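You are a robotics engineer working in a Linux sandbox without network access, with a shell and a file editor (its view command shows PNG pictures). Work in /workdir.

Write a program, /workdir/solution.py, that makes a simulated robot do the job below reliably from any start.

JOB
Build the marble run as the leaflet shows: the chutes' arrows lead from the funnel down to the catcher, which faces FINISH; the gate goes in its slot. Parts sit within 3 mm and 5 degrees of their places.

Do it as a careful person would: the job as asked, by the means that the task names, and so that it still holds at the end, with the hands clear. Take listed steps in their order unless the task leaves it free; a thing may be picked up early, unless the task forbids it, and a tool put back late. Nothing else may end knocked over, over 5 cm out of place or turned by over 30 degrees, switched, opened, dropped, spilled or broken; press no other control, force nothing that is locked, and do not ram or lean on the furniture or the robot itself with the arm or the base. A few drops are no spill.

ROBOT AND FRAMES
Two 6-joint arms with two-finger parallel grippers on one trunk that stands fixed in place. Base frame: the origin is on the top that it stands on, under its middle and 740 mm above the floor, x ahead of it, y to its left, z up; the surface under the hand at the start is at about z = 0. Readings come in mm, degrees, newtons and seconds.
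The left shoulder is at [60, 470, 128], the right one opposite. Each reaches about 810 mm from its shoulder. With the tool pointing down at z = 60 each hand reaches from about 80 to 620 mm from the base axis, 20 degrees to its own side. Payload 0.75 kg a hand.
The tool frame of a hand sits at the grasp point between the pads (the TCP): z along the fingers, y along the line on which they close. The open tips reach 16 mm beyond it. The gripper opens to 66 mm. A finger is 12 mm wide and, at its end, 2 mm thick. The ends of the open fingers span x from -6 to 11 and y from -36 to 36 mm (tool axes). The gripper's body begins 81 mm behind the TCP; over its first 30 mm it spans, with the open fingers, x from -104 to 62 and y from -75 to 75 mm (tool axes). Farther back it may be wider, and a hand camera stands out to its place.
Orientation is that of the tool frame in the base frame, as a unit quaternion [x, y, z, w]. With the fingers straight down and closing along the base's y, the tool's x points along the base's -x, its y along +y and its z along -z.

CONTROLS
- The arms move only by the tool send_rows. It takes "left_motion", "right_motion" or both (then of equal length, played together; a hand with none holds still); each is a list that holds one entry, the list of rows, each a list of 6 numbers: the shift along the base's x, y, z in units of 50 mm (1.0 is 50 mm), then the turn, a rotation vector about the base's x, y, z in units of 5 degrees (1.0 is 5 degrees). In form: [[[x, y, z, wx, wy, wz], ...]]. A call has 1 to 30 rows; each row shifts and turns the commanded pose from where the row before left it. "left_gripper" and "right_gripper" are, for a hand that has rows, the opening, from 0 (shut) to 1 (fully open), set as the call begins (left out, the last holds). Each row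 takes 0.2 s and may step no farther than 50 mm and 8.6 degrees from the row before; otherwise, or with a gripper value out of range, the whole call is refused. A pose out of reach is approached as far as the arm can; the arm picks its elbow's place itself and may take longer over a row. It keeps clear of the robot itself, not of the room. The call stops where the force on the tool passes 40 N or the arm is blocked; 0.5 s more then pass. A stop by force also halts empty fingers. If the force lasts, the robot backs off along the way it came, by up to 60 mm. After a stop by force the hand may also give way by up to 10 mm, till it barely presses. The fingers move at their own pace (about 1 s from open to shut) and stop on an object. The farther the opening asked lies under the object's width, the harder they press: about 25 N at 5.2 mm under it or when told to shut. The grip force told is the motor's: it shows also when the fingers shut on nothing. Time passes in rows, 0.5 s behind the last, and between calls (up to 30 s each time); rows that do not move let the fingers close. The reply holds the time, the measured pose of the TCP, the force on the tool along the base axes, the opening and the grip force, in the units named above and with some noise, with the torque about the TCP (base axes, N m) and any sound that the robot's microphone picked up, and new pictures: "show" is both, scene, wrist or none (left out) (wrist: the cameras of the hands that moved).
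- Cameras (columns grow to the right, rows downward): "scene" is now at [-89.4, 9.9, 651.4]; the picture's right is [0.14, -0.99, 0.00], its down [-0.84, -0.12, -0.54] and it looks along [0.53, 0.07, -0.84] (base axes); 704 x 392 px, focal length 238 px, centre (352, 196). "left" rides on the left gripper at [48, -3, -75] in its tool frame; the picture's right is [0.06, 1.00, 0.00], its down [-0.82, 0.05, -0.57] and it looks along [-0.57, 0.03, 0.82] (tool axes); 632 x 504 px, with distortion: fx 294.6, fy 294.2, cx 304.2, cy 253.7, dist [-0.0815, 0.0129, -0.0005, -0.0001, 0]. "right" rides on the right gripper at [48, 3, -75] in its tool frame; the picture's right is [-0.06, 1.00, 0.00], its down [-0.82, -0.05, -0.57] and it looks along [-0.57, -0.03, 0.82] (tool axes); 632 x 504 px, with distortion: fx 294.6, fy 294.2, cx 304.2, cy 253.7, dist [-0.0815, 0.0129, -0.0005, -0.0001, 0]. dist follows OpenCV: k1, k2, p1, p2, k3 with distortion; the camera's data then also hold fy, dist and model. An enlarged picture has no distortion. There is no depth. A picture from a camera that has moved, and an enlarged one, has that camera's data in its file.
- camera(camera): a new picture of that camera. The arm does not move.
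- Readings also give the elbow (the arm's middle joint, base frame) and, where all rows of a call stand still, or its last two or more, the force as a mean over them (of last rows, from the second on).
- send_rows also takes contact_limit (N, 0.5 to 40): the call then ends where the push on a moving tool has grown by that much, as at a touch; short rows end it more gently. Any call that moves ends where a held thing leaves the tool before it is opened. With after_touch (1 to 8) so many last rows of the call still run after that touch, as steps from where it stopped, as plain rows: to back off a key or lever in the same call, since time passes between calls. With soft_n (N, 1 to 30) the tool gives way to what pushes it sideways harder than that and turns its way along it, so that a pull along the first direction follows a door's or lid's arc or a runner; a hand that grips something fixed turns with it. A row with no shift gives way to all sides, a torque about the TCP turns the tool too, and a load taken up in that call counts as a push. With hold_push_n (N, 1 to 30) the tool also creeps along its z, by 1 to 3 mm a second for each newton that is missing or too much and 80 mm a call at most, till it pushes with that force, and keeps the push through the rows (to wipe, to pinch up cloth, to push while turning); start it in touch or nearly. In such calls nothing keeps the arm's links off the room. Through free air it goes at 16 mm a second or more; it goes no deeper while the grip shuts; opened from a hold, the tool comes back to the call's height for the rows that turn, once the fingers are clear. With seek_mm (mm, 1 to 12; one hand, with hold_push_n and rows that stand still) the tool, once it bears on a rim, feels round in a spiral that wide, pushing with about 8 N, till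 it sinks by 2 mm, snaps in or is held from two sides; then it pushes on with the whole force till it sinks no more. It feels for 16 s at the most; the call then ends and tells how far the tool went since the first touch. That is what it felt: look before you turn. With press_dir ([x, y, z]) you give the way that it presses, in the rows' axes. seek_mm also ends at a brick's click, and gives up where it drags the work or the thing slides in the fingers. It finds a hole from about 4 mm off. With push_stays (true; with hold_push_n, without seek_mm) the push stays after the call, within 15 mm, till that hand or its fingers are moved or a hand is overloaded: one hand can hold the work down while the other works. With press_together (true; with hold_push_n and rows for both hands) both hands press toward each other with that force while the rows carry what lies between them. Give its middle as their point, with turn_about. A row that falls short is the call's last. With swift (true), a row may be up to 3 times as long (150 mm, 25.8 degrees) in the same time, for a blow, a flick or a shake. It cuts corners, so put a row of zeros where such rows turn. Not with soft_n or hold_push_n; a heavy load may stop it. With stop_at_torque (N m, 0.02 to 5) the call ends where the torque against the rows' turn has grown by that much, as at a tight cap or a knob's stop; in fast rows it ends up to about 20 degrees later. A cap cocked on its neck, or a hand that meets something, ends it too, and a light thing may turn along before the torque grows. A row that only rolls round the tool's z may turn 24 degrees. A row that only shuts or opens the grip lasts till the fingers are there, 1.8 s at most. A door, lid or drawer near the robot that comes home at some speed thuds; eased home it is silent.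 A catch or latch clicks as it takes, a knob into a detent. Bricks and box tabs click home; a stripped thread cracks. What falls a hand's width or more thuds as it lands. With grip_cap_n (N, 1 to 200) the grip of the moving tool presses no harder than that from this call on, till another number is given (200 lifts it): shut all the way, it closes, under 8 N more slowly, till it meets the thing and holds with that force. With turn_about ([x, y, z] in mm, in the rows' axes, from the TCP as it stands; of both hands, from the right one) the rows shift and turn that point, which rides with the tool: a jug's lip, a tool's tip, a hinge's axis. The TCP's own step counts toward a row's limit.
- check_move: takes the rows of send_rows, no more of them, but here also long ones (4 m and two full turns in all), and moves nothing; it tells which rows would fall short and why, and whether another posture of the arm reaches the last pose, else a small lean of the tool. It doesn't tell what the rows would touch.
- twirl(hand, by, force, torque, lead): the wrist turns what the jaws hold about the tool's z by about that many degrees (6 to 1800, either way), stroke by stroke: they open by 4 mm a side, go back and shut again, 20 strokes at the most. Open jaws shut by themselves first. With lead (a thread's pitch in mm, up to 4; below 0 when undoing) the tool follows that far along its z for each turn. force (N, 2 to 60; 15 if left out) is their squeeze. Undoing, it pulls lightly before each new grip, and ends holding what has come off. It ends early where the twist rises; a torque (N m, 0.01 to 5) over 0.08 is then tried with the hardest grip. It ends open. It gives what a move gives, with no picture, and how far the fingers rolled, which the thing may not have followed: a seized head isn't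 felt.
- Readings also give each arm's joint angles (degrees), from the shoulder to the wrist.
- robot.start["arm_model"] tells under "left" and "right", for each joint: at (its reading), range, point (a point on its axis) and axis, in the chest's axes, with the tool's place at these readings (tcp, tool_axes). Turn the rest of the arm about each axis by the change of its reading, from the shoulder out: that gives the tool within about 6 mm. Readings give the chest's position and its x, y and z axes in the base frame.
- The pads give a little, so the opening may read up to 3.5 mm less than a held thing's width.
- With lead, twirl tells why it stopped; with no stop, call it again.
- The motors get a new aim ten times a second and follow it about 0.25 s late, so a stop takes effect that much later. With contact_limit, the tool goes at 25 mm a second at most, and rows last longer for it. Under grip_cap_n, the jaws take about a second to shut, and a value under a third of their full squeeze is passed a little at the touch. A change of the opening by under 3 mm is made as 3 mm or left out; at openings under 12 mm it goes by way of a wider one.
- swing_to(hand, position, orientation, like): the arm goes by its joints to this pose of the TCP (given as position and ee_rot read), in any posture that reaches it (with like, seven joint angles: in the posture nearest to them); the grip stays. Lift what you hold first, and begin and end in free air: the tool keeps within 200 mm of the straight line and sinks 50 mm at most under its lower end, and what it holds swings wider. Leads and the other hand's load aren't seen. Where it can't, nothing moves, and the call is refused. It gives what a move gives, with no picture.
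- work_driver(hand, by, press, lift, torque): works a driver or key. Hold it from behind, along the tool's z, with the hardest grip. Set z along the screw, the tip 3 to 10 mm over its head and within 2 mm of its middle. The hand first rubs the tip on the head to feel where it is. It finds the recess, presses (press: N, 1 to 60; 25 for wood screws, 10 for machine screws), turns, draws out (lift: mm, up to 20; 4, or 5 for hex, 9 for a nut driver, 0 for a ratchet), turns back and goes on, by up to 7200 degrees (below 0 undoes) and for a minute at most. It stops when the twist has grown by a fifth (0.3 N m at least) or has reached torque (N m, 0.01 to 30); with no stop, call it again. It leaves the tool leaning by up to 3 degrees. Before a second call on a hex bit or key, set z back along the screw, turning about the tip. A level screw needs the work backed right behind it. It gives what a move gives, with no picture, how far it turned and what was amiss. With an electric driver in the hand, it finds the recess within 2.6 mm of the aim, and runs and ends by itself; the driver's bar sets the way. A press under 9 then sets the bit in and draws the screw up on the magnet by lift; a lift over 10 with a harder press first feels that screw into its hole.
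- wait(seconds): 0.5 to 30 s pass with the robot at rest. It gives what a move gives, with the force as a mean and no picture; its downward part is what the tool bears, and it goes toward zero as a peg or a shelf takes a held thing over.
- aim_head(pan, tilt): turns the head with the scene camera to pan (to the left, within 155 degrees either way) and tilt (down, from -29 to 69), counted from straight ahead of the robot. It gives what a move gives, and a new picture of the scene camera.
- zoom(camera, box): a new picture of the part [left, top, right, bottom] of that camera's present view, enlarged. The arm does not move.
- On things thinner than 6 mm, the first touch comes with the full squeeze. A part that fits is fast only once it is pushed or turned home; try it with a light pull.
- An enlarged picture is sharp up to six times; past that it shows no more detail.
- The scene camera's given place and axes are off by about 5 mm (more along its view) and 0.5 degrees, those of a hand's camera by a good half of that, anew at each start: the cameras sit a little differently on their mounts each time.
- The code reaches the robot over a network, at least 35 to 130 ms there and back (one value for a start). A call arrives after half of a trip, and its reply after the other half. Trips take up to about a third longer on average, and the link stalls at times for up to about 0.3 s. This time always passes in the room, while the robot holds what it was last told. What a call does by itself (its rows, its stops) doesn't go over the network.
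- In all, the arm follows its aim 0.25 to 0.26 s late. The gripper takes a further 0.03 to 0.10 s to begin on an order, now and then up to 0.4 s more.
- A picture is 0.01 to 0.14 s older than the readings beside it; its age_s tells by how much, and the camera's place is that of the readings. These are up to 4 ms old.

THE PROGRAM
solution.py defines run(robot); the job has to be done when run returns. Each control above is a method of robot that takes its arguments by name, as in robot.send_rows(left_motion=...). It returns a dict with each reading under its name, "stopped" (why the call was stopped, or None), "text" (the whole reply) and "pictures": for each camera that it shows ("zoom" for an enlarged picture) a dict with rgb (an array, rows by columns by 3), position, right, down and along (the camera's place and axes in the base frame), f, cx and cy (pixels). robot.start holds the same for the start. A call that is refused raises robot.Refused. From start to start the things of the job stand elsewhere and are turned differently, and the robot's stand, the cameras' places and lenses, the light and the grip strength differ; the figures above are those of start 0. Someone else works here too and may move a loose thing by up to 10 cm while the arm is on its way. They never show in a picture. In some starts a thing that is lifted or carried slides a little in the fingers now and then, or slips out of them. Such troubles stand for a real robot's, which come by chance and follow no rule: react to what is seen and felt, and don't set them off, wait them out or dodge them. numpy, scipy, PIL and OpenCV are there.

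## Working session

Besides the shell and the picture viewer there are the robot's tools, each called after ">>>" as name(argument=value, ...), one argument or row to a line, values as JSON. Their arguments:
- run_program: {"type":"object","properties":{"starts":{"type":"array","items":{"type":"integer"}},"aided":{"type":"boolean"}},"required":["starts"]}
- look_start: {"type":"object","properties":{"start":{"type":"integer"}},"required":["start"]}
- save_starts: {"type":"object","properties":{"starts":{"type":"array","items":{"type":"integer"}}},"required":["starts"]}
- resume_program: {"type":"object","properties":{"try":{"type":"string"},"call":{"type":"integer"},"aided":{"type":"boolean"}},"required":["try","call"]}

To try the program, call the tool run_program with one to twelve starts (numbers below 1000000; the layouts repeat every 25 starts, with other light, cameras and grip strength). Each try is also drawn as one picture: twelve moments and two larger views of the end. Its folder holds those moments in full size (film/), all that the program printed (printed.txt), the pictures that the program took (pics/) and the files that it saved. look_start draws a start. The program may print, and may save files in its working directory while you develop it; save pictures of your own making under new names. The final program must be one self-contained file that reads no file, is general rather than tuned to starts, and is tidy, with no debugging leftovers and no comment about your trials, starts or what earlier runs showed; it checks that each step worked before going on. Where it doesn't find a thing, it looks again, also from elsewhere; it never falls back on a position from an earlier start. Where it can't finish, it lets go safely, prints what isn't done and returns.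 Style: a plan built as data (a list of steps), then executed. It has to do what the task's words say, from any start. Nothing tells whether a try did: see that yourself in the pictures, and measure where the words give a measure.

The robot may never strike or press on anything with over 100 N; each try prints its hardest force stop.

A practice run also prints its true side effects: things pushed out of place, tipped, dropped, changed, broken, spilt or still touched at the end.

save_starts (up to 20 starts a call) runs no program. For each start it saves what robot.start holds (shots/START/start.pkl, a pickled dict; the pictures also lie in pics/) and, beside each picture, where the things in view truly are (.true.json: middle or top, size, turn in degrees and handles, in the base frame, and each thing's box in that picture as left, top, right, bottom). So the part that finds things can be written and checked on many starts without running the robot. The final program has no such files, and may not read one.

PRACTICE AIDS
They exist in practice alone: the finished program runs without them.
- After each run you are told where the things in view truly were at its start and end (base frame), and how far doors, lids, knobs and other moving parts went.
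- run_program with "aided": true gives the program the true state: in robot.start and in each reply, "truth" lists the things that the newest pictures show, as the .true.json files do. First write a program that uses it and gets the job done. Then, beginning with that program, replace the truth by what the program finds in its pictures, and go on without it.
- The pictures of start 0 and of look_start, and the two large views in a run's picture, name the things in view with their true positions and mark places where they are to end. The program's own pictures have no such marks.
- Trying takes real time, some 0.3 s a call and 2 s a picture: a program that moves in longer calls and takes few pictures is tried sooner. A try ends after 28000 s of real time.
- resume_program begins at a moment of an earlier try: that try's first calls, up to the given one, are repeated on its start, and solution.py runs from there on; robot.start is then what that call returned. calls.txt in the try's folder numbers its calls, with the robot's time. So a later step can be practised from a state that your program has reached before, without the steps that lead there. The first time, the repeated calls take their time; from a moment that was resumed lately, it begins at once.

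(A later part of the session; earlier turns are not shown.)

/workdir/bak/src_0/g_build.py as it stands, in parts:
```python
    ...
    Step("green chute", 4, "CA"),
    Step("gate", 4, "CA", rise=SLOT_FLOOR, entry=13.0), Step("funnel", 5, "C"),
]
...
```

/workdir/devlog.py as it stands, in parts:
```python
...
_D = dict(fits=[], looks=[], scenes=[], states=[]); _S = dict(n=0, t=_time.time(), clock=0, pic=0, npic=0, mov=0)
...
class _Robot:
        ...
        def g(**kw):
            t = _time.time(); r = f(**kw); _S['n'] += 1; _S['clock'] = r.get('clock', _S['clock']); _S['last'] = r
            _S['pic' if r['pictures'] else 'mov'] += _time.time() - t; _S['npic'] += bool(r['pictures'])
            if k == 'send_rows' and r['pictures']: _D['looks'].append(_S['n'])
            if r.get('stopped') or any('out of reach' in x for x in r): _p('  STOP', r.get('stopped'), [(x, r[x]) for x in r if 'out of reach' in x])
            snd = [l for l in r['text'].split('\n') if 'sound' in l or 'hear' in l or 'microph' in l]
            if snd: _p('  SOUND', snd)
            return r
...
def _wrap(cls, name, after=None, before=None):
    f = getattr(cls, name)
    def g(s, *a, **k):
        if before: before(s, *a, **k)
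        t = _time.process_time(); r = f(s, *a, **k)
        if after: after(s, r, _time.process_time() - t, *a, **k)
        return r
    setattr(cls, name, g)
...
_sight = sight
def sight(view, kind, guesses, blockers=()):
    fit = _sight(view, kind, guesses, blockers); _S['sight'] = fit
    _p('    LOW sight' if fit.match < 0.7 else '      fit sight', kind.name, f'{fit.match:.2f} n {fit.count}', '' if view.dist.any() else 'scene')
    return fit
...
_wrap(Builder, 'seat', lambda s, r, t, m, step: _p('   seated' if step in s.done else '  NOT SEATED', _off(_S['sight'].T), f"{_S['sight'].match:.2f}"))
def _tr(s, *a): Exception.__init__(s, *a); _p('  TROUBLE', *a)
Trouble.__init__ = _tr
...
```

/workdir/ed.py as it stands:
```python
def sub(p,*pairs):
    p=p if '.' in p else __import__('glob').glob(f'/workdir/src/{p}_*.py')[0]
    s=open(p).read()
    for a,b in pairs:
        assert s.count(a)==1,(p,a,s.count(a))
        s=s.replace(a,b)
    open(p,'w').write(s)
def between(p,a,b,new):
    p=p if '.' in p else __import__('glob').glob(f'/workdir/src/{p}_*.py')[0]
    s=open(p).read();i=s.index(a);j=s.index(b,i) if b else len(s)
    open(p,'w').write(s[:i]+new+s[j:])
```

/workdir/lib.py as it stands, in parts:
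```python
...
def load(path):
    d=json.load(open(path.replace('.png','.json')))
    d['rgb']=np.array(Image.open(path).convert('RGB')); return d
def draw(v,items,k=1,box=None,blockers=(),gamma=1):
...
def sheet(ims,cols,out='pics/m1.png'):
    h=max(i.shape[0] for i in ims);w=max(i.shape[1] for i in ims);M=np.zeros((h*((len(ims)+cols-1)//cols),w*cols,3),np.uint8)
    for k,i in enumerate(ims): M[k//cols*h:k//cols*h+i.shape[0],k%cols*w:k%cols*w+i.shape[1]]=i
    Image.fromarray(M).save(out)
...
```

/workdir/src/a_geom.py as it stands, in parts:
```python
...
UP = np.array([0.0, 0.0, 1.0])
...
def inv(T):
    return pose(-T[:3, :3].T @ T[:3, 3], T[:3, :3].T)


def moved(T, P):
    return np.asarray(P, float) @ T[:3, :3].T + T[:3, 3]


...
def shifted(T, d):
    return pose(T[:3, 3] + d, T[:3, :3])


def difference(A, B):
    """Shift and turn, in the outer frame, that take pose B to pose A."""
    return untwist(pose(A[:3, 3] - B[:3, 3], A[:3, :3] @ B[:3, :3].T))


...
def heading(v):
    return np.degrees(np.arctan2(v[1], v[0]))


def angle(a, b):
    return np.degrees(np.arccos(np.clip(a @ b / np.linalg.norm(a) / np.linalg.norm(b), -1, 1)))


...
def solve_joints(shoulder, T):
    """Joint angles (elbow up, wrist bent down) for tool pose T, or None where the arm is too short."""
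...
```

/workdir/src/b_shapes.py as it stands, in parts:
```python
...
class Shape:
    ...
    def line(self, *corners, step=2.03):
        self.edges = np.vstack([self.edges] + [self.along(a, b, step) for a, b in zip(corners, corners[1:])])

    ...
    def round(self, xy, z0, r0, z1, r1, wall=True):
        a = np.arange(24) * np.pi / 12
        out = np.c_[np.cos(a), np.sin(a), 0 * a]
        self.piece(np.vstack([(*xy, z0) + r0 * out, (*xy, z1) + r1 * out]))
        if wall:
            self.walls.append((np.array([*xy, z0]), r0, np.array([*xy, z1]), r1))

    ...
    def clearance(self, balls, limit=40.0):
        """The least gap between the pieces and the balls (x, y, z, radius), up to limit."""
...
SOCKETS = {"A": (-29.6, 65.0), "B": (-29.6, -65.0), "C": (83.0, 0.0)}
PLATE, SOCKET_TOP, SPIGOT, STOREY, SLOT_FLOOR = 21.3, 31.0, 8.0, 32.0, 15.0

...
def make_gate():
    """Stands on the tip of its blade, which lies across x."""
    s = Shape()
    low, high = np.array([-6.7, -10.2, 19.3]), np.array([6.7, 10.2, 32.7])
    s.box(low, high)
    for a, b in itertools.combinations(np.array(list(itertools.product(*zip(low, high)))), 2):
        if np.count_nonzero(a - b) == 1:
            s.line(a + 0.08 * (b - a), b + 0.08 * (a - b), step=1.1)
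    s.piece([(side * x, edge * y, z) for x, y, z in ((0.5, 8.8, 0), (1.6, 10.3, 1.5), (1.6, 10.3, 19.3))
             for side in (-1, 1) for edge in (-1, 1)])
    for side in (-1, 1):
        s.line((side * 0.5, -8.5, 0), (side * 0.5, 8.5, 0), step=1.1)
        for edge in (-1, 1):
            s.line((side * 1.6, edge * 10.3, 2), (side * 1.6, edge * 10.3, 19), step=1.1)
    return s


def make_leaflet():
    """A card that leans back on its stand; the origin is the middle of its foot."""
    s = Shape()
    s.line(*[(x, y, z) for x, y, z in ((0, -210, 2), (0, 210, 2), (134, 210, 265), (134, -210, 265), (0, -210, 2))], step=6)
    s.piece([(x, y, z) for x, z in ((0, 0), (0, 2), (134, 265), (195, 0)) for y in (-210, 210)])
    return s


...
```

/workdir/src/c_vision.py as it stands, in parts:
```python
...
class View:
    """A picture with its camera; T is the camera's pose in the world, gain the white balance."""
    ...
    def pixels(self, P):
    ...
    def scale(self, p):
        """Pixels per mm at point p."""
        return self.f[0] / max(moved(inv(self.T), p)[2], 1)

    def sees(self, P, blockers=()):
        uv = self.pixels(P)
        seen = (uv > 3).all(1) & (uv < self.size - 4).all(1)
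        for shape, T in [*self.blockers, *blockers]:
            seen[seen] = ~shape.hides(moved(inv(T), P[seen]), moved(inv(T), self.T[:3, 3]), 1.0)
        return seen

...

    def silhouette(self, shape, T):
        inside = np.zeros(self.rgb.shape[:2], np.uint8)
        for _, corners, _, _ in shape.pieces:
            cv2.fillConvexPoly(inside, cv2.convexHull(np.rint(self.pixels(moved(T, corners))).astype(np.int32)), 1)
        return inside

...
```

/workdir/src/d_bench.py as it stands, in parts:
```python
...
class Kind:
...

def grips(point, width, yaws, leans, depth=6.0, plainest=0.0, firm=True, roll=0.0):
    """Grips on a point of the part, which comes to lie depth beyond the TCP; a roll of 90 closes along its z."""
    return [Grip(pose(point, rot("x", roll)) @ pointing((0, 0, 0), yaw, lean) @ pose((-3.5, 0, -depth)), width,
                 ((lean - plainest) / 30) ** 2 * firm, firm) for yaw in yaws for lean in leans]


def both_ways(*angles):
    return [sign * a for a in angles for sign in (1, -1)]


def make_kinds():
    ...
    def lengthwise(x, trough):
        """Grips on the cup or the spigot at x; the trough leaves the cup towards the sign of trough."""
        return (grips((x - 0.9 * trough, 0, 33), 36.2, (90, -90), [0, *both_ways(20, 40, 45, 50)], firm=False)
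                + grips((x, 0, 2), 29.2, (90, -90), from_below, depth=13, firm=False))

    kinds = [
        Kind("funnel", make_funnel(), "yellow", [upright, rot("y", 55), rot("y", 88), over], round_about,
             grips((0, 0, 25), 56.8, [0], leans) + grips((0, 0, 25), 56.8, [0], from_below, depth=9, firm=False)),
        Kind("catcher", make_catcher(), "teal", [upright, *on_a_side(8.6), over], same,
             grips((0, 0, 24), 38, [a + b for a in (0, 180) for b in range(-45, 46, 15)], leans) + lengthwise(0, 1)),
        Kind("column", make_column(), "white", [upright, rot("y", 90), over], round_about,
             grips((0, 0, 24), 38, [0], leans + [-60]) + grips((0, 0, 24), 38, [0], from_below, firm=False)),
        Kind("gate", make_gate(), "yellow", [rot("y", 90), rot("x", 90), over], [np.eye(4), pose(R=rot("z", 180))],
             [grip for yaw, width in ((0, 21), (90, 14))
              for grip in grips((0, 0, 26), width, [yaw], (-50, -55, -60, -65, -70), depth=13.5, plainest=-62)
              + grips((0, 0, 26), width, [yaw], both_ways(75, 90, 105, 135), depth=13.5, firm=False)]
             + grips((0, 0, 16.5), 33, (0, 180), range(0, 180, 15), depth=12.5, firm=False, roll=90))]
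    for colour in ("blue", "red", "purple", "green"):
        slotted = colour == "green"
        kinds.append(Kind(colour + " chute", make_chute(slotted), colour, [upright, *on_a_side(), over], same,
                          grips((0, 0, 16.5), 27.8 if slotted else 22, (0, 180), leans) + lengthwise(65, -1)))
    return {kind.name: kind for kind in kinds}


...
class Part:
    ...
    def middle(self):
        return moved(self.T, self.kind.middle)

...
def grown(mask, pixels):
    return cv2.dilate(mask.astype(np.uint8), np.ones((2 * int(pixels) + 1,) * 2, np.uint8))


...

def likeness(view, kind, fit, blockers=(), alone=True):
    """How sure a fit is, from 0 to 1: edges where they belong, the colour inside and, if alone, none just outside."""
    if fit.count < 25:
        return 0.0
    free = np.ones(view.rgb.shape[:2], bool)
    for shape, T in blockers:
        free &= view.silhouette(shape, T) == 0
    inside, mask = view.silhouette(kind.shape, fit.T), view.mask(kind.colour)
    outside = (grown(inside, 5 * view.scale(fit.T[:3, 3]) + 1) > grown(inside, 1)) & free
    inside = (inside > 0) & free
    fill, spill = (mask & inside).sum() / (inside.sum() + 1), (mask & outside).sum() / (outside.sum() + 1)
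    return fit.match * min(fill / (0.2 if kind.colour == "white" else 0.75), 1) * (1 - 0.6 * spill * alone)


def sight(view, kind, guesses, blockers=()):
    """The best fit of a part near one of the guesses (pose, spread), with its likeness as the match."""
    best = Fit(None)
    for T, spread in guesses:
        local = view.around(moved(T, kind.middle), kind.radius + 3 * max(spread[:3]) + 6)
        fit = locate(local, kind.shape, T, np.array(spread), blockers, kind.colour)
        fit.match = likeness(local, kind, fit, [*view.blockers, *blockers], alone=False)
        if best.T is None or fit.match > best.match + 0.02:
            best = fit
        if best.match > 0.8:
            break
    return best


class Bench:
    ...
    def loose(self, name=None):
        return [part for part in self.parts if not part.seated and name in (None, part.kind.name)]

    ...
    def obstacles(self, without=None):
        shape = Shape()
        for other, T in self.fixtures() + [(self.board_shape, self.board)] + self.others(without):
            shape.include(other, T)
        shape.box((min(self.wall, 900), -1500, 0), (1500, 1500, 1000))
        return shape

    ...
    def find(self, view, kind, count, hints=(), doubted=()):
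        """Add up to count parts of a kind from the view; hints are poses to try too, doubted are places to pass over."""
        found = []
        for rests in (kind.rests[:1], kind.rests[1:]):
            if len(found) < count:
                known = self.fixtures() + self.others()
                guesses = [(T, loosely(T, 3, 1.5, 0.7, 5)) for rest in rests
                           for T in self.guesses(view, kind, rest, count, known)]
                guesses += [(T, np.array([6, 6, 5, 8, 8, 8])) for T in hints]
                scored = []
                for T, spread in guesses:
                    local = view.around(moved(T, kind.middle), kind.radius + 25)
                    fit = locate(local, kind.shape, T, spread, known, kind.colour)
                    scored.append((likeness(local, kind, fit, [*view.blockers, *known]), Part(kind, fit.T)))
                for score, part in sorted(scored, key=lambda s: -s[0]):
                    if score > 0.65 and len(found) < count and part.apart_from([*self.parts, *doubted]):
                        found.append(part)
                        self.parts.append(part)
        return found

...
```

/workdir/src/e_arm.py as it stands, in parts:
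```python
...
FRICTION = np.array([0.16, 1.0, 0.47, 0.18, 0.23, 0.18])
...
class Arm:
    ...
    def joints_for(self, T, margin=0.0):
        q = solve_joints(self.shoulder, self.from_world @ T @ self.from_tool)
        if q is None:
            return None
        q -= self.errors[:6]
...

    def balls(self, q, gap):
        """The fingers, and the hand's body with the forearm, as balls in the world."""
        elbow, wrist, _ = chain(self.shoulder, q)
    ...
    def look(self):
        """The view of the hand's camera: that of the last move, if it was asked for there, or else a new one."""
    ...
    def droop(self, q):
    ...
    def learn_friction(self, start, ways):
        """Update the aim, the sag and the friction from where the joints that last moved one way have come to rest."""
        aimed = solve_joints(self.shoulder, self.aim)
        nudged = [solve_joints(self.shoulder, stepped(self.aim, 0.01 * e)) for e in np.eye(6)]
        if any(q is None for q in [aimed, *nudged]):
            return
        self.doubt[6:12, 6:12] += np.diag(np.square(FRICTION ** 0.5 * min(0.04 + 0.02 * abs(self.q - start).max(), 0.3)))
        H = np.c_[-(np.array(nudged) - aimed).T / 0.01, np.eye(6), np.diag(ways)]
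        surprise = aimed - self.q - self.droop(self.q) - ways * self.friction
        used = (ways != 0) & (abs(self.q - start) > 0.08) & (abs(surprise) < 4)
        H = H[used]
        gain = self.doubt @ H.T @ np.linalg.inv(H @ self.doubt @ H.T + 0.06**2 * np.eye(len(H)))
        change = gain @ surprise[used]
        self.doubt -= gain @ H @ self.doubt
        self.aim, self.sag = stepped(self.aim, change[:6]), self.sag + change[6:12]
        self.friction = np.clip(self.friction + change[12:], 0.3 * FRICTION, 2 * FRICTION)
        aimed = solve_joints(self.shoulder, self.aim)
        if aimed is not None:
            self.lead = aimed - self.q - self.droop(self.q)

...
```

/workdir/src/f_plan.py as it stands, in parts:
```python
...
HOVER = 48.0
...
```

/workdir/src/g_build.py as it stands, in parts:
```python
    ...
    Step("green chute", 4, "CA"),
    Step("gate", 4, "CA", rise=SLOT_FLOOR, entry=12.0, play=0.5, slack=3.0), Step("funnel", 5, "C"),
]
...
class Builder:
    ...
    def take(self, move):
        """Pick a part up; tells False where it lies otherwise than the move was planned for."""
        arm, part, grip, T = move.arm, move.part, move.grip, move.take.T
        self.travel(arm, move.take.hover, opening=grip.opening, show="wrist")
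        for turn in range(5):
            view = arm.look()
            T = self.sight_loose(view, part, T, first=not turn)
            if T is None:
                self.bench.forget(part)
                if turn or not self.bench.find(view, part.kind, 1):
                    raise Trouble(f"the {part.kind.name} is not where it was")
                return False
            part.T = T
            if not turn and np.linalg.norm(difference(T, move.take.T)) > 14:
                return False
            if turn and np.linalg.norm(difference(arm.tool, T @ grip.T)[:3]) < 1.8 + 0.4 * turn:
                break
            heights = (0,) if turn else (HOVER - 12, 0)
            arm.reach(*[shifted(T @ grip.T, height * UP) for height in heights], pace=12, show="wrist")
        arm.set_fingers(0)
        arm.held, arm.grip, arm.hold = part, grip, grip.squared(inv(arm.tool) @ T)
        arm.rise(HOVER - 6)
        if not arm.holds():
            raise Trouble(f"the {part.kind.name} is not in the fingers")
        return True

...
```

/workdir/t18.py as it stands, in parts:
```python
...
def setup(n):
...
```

```bash
cd /workdir; python3 - <<'E'
from ed import *
sub('e',('''        self.doubt[6:12, 6:12] += np.diag(np.square(FRICTION ** 0.5 * min(0.04 + 0.02 * abs(self.q - start).max(), 0.3)))
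        H = np.c_[-(np.array(nudged) - aimed).T / 0.01, np.eye(6), np.diag(ways)]
        surprise = aimed - self.q - self.droop(self.q) - ways * self.friction
        used = (ways != 0) & (abs(self.q - start) > 0.08) & (abs(surprise) < 4)
        H = H[used]
''','''        surprise = aimed - self.q - self.droop(self.q) - ways * self.friction
        used = (ways != 0) & ((abs(self.q - start) > 0.08) | (ways * surprise > 0.12)) & (abs(surprise) < 4)
        drift = np.sqrt(FRICTION) * min(0.04 + 0.02 * abs(self.q - start).max(), 0.3)
        self.doubt[6:12, 6:12] += np.diag(np.square(drift) + np.square(0.5 * surprise * used))
        H = np.c_[-(np.array(nudged) - aimed).T / 0.01, np.eye(6), np.diag(ways)][used]
'''),('from where the joints that last moved one way have come to rest."""','from where the joints rest that were last sent the given ways."""'))
sub('b',('low, high = np.array([-6.7, -10.2, 19.3]), np.array([6.7, 10.2, 32.7])','low, high = np.array([-6.7, -10.4, 19.3]), np.array([6.7, 10.4, 32.7])'),
('''        s.line((side * 0.5, -8.5, 0), (side * 0.5, 8.5, 0), step=1.1)
''','''        s.line((side * 0.5, -8.5, 0), (side * 0.5, 8.5, 0), step=1.6)
        s.line((side * 1.6, -10, 1.5), (side * 1.6, 10, 1.5), step=1.6)
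'''),('32.0, 15.0','32.0, 13.7'))
sub('g',('entry=12.0','entry=13.0'))
sub('c',('''    def silhouette(self, shape, T):
        inside = np.zeros(self.rgb.shape[:2], np.uint8)
        for _, corners, _, _ in shape.pieces:
            cv2.fillConvexPoly(inside, cv2.convexHull(np.rint(self.pixels(moved(T, corners))).astype(np.int32)), 1)
''','''    def silhouette(self, shape, T, within=np.inf):
        """The pixels of the shape's pieces whose middles are within that distance of the camera."""
        inside = np.zeros(self.rgb.shape[:2], np.uint8)
        for _, corners, centre, _ in shape.pieces:
            if np.linalg.norm(moved(T, centre) - self.T[:3, 3]) < within:
                cv2.fillConvexPoly(inside, cv2.convexHull(np.rint(self.pixels(moved(T, corners))).astype(np.int32)), 1)
'''))
between('d','def likeness(','def sight(','''def likeness(view, kind, fit, blockers, expected):
    """How sure a fit is, from 0 to 1: edges where they belong, and the colour inside.

    A part that is not expected there needs more of the colour inside, and none just outside.
    """
    if fit.count < 25:
        return 0.0
    distance = np.linalg.norm(moved(fit.T, kind.middle) - view.T[:3, 3])
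    free = np.ones(view.rgb.shape[:2], bool)
    for shape, T in [*view.blockers, *blockers]:
        free &= view.silhouette(shape, T, distance) == 0
    inside, mask = view.silhouette(kind.shape, fit.T), view.mask(kind.colour)
    outside = (grown(inside, 5 * view.scale(fit.T[:3, 3]) + 1) > grown(inside, 1)) & free
    inside = (inside > 0) & free
    fill, spill = (mask & inside).sum() / (inside.sum() + 1), (mask & outside).sum() / (outside.sum() + 1)
    enough = (0.2 if kind.colour == "white" else 0.6) / (3 if expected else 1)
    return fit.match * min(fill / enough, 1) * (1 if expected else 1 - 0.6 * spill)


''')
sub('d',('likeness(local, kind, fit, [*view.blockers, *blockers], alone=False)','likeness(local, kind, fit, blockers, expected=True)'),
('likeness(local, kind, fit, [*view.blockers, *known])','likeness(local, kind, fit, known, expected=False)'),
('((lean - plainest) / 30) ** 2 * firm, firm)','oddness + ((lean - plainest) / 30) ** 2 * firm, firm)'),
('plainest=0.0, firm=True, roll=0.0)','plainest=0.0, oddness=0.0, firm=True, roll=0.0)'),
('[0, *both_ways(20, 40, 45, 50)], firm=False)','[0, *both_ways(20, 40, 45, 50)], oddness=8, firm=False)'),
('from_below, depth=13, firm=False)','from_below, depth=13, oddness=8, firm=False)'),
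('''grips((0, 0, 24), 38, [a + b for a in (0, 180) for b in range(-45, 46, 15)], leans) + lengthwise(0, 1)),''',
'''grips((33, 0, 16.5), 22, (0, 180), leans) + lengthwise(0, 1)
             + grips((0, 0, 24), 38, (0, 180, *both_ways(35, 145)), leans[:7], oddness=1, firm=False)),'''),
('depth=13.5, plainest=-62)','depth=13.5, plainest=-62, oddness=yaw / 45)'),
('depth=12.5, firm=False, roll=90)','depth=12.5, oddness=4, firm=False, roll=90)'))
sub('g',('''            if turn and np.linalg.norm(difference(arm.tool, T @ grip.T)[:3]) < 1.8 + 0.4 * turn:
''','''            if turn and np.linalg.norm(difference(arm.tool, T @ grip.T)[:3]) < 1.8 + 0.4 * turn or turn == 6:
'''),('''        for turn in range(5):
            view = arm.look()
            T = self.sight_loose''','''        for turn in itertools.count():
            view = arm.look()
            T = self.sight_loose'''))
sub('devlog.py',("def _tr(s","""_D['joints'] = []
_wrap(Arm, 'learn_friction', None, lambda a, start, ways: _D['joints'].append((a.side, _S['n'], start, a.q, solve_joints(a.shoulder, a.aim), ways, a.droop(a.q), a.friction, a.held is not None)))
def _tr(s"""))
E
python3 - <<'E'
from t18 import *
B=setup(4);b=B.bench
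print([(round(heading(g.T[:3,1])),round(angle(-g.T[:3,2],UP)*np.sign(g.T[0,2]))) for g in b.kinds['catcher'].grips if g.firm])
def why(B,g):
  b=B.bench;ob=b.obstacles(without=g);arm=B.arms[1]
  for gr in g.kind.grips:
    for tw in g.kind.twins:
      T=g.T@tw@gr.T
      if T[2,2]<-.3 and abs(T[2,1])<.3:
        q=arm.joints_for(T,3)
        if q is not None:
            f,bd=arm.balls(q,gr.opening)
            print(gr.firm,gr.width,round(angle(-T[:3,2],UP)),round(heading(T[:3,1])),q.round(),arm.joints_for(shifted(T,HOVER*UP),1) is not None,round(f[:,2].min(),1),round(ob.clearance(f),1),round(ob.clearance(bd),1))
why(B,b.loose('gate')[0])
B=setup(7);p=[p for p in B.bench.loose('column') if p.middle[1]<-570][0];p.kind.grips=p.kind.grips[:5];p.kind.twins=p.kind.twins[::3];why(B,p)
E
```

```text
[(90, 0), (90, 10), (90, -10), (90, -20), (90, -30), (90, -40), (90, -50), (-90, 0), (-90, -10), (-90, -20), (-90, -30), (-90, -40), (-90, -50)]
False 21 0 -179 [ 13.  62.  26.  -0.  91. -78.] False 3.9 -7.8 -37.1
False 21 0 1 [ 13.  61.  28.   0.  90. 102.] False 3.9 -7.9 -33.2
False 21 15 -179 [  8.  58.  37.  15.  84. -84.] True 2.6 -8.2 -33.5
False 21 15 1 [ 7. 57. 38. 15. 83. 95.] True 2.8 -8.2 -33.7
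False 21 45 -179 [  -2.   59.   44.   45.   82. -101.] True 0.8 -8.6 -34.4
False 21 45 1 [-2. 60. 44. 45. 82. 78.] True 1.5 -8.7 -34.4
False 33 0 91 [12. 63. 25.  0. 92. 11.] False 2.9 11.5 -68.5
False 33 15 91 [13. 45. 62. -4. 59. 14.] True 1.6 11.2 -34.9
False 33 30 91 [ 14.  36.  82. -12.  33.  22.] True 0.7 12.0 -6.5
False 33 60 91 [  17.   34.  105. -142.   23.  152.] True 0.0 13.4 -4.9
False 33 60 -89 [  17.   34.  106. -144.   24.  -26.] True 0.9 13.4 -4.7
False 33 30 -89 [  15.   36.   84.  -13.   32. -157.] True 1.2 12.1 -6.3
False 33 15 -89 [  13.   43.   65.   -4.   57. -166.] True 1.9 11.3 -7.3
True 38 0 -79 [-62. -32. 160.  -0.  52. 107.] True 13.7 -5.9 -14.7
True 38 0 -34 [-62. -31. 159.  -0.  52.  62.] True 13.7 -5.0 -9.3
True 38 0 11 [-61. -31. 159.  -0.  52.  18.] True 13.7 7.1 3.3
True 38 0 56 [-60. -31. 159.   0.  52. -26.] True 13.7 5.2 6.7
True 38 0 101 [-59. -31. 160.   0.  52. -70.] True 13.7 -6.3 -11.8
True 38 0 146 [ -59.  -32.  160.    0.   52. -115.] True 13.7 -4.7 -13.1
True 38 0 -169 [ -60.  -33.  160.    0.   52. -161.] True 13.7 7.0 -34.9
True 38 0 -124 [-61. -33. 160.  -0.  52. 153.] True 13.7 5.2 -24.9
True 38 10 -79 [-48. -27. 158. -10.  55. 127.] True 12.9 -5.4 -6.7
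True 38 10 -34 [-46. -34. 162. -13.  51.  85.] True 12.9 -7.9 -19.2
True 38 10 11 [-55. -40. 164.  -6.  47.  28.] True 12.9 6.7 -10.1
True 38 10 56 [-69. -40. 164.   8.  48. -39.] True 12.9 5.5 -3.7
True 38 10 101 [-75. -33. 161.  13.  52. -94.] True 12.9 -5.6 -17.2
True 38 10 146 [ -72.  -27.  157.   10.   56. -134.] True 12.9 -5.4 -1.7
True 38 10 -169 [ -64.  -23.  155.    3.   58. -167.] True 12.9 8.4 -18.5
True 38 10 -124 [-55. -24. 155.  -4.  58. 161.] True 12.9 4.6 -12.1
True 38 10 -79 [-78. -33. 161.  13.  52.  83.] True 13.1 -5.1 -18.5
True 38 10 -34 [-74. -25. 157.   9.  55.  44.] True 13.1 -5.2 3.3
True 38 10 11 [-65. -21. 154.   3.  57.  12.] True 13.1 8.3 18.3
True 38 10 56 [-54. -22. 154.  -4.  57. -18.] True 13.1 4.6 20.6
True 38 10 101 [-46. -26. 157. -10.  55. -50.] True 13.1 -5.2 -3.0
True 38 10 146 [-43. -34. 162. -13.  51. -91.] True 13.1 -8.9 -21.5
True 38 10 -169 [ -53.  -42.  165.   -6.   48. -150.] True 13.1 5.7 -46.1
True 38 10 -124 [-71. -41. 165.   8.  49. 138.] True 13.1 5.3 -32.2
True 38 20 -79 [-38. -21. 155. -17.  60. 142.] True 12.4 -5.3 4.6
True 38 20 -34 [-29. -33. 163. -25.  54. 110.] True 12.4 -10.6 -24.8
True 38 20 11 [-43. -50. 170. -17.  45.  47.] True 12.4 6.6 -20.5
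True 38 20 56 [-84. -47. 169.  21.  47. -62.] True 12.4 -1.9 -14.9
True 38 20 101 [ -91.  -30.  162.   24.   55. -117.] True 12.4 -4.7 -18.2
True 38 20 146 [ -81.  -19.  154.   15.   61. -147.] True 12.4 -4.1 11.9
True 38 20 -124 [-52. -15. 150.  -7.  64. 166.] True 12.4 4.3 4.9
True 38 20 -79 [-94. -29. 162.  24.  55.  60.] True 12.8 -4.3 -18.0
True 38 20 -34 [-83. -17. 153.  15.  60.  32.] True 12.8 -4.1 16.7
True 38 20 11 [-67. -12. 149.   5.  63.   9.] True 12.8 7.6 33.9
True 38 20 56 [-51. -13. 149.  -6.  63. -13.] True 12.8 4.3 35.3
True 38 20 101 [-36. -19. 155. -17.  59. -36.] True 12.8 -5.5 8.8
True 38 20 146 [-26. -32. 163. -25.  54. -67.] True 12.8 -10.8 -25.4
True 38 20 -169 [ -39.  -52.  171.  -17.   47. -130.] True 12.8 4.2 -51.2
True 38 20 -124 [-88. -48. 170.  22.  49. 113.] True 12.8 -4.7 -34.8
```

```bash
cd /workdir; python3 - <<'E'
import json
for s in (4,0,1,3,13):
    for x in json.load(open(f'shots/{s}/pics/000_scene.true.json'))['things']:
        if 'leaflet' in x['name']: print(s,x)
from lib import *
import glob
# wrist pictures that look towards the leaflet from its side
c=[]
for s in (50,51):
    D=pickle.load(open(f'runs/014_start{s}/log.pkl','rb'));L=D['scenes'][0][3]
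    pics=sorted(p for p in glob.glob(f'runs/014_start{s}/pics/*.png') if ('left' in p or 'right' in p) and not p.split('/')[-1].startswith('000'))
    cams={f['n']:f['cam'] for f in D['fits']}
    for n,p in zip(D['looks'],pics):
        if n in cams:
            v=View(load(p));v.T=cams[n];e=moved(inv(L),v.T[:3,3])
            P=moved(L,[[x,np.sign(e[1])*200,z] for x in (20,90,160) for z in (5,40,80)])
            if abs(e[1])>230 and e[0]>-80: c.append((v.sees(P).sum(),e[0],s,n,v,L))
c.sort(key=lambda x:(-x[0],-x[1]));print([x[:4] for x in c[:12]])
sheet([draw(v,[(make_leaflet(),L)],0.95) for *_,v,L in c[:8:2]],2)
E
```

```text
4 {'name': 'marble run leaflet', 'centre': [573.0, -64.0, 133.0], 'size': [420.0, 193.0, 265.0], 'yaw': -91.0, 'tilt': 0, 'foot_top_z': [0.0, 265.0], 'box': [304, 107, 436, 197]}
0 {'name': 'marble run leaflet', 'centre': [592.0, -6.0, 133.0], 'size': [420.0, 193.0, 265.0], 'yaw': -89.0, 'tilt': 0, 'foot_top_z': [0.0, 265.0], 'box': [326, 58, 451, 162]}
1 {'name': 'marble run leaflet', 'centre': [582.0, -182.0, 133.0], 'size': [420.0, 193.0, 265.0], 'yaw': -90.0, 'tilt': 0, 'foot_top_z': [0.0, 265.0], 'box': [285, 63, 440, 187]}
3 {'name': 'marble run leaflet', 'centre': [527.0, -45.0, 133.0], 'size': [420.0, 193.0, 265.0], 'yaw': -89.0, 'tilt': 0, 'foot_top_z': [0.0, 265.0], 'box': [295, 13, 463, 142]}
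13 {'name': 'marble run leaflet', 'centre': [454.0, -74.0, 133.0], 'size': [420.0, 193.0, 265.0], 'yaw': -82.0, 'tilt': 0, 'foot_top_z': [0.0, 265.0], 'box': [272, 9, 444, 151]}
[(np.int64(8), np.float64(-54.74748660452559), 50, 87), (np.int64(7), np.float64(-56.91866279121899), 50, 88), (np.int64(1), np.float64(-56.38705443448225), 51, 67), (np.int64(0), np.float64(93.7567780751329), 50, 139), (np.int64(0), np.float64(90.31192603448613), 50, 140), (np.int64(0), np.float64(-32.10226664117204), 50, 166), (np.int64(0), np.float64(-32.15197103010087), 50, 167), (np.int64(0), np.float64(-48.48253982946392), 50, 226), (np.int64(0), np.float64(-48.623338687888406), 50, 227), (np.int64(0), np.float64(-54.865653924986475), 50, 225), (np.int64(0), np.float64(-55.656422464859986), 51, 68), (np.int64(0), np.float64(-56.347518207030646), 51, 69)]
```

View /workdir/pics/m1.png

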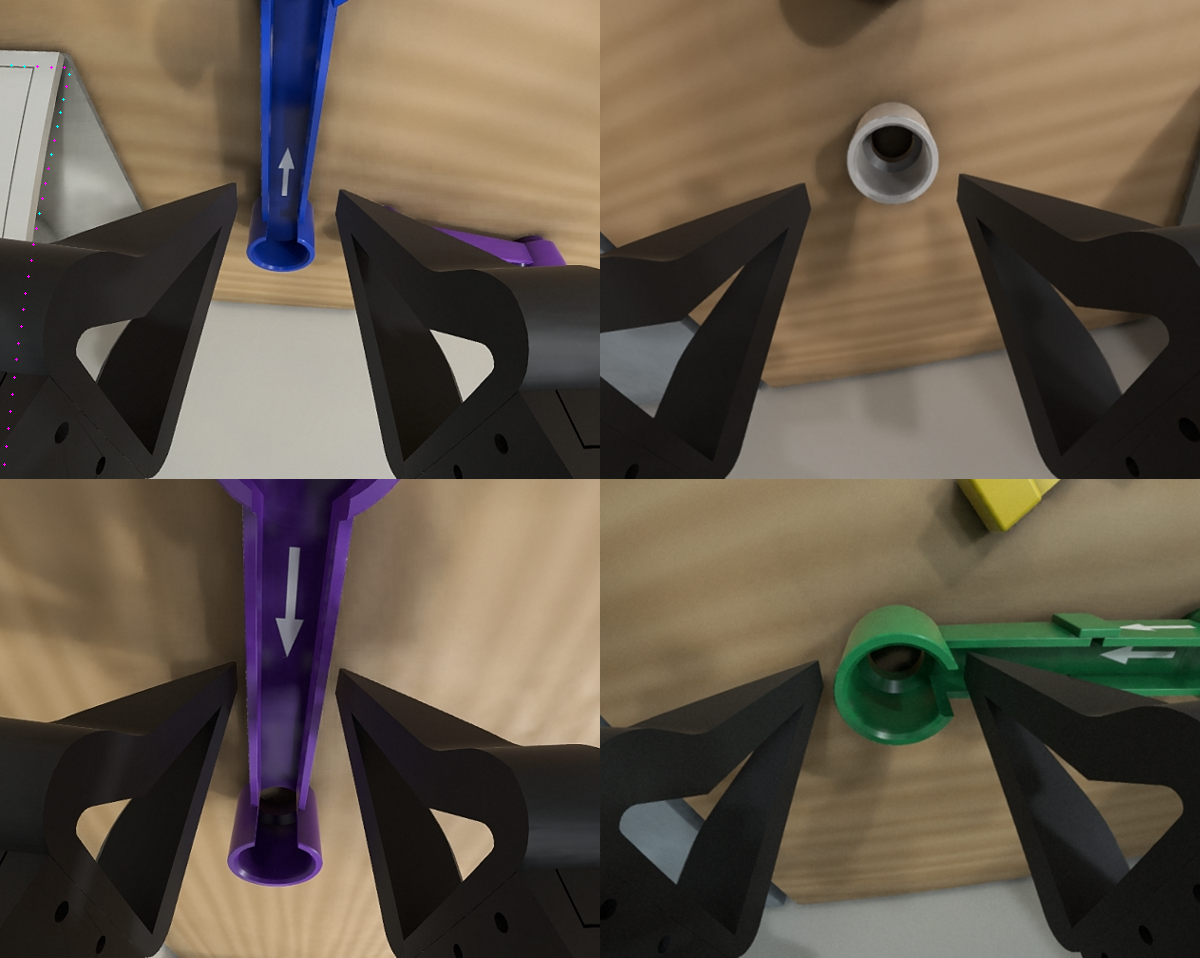

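```bash
cd /workdir; ls; wc -l src/*.py; cat build.sh; cat ed.py; ls runs | tail -20
```

```text
bak
build.sh
cal.pkl
calobs.pkl
dev.py
devlog.py
ed.py
exp1.py
exp2.py
exp3.py
geo.py
geo2.py
geo3.py
kin.py
lib.py
mont.py
old_b_shape0.py
pics
runs
shots
show.py
solution.py
src
start0
t1.py
t10.py
t11.py
t12.py
t13.py
t14.py
t15.py
t16.py
t17.py
t18.py
t2.py
t3.py
t4.py
t5.py
t6.py
t7.py
t8.py
t9.py
tab.py
vis0.py
  106 src/a_geom.py
  232 src/b_shapes.py
  249 src/c_vision.py
  300 src/d_bench.py
  188 src/e_arm.py
  199 src/f_plan.py
  414 src/g_build.py
 1688 total
#!/bin/bash
# usage: build.sh [extra file]; concatenates src/*.py (and an extra file) into solution.py
cd /workdir && cat src/*.py $1 > solution.py && python3 -c "import ast;ast.parse(open('/workdir/solution.py').read())"
def sub(p,*pairs):
    p=p if '.' in p else __import__('glob').glob(f'/workdir/src/{p}_*.py')[0]
    s=open(p).read()
    for a,b in pairs:
        assert s.count(a)==1,(p,a,s.count(a))
        s=s.replace(a,b)
    open(p,'w').write(s)
def between(p,a,b,new):
    p=p if '.' in p else __import__('glob').glob(f'/workdir/src/{p}_*.py')[0]
    s=open(p).read();i=s.index(a);j=s.index(b,i) if b else len(s)
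    open(p,'w').write(s[:i]+new+s[j:])
002_start1
004_start14
005_start14
006_start14
007_start14
008_start14
008_start3
008_start4
009_start14
009_start3
009_start4
010_start14
011_start25
011_start38
012_start28
013_start53
014_start50
014_start51
```

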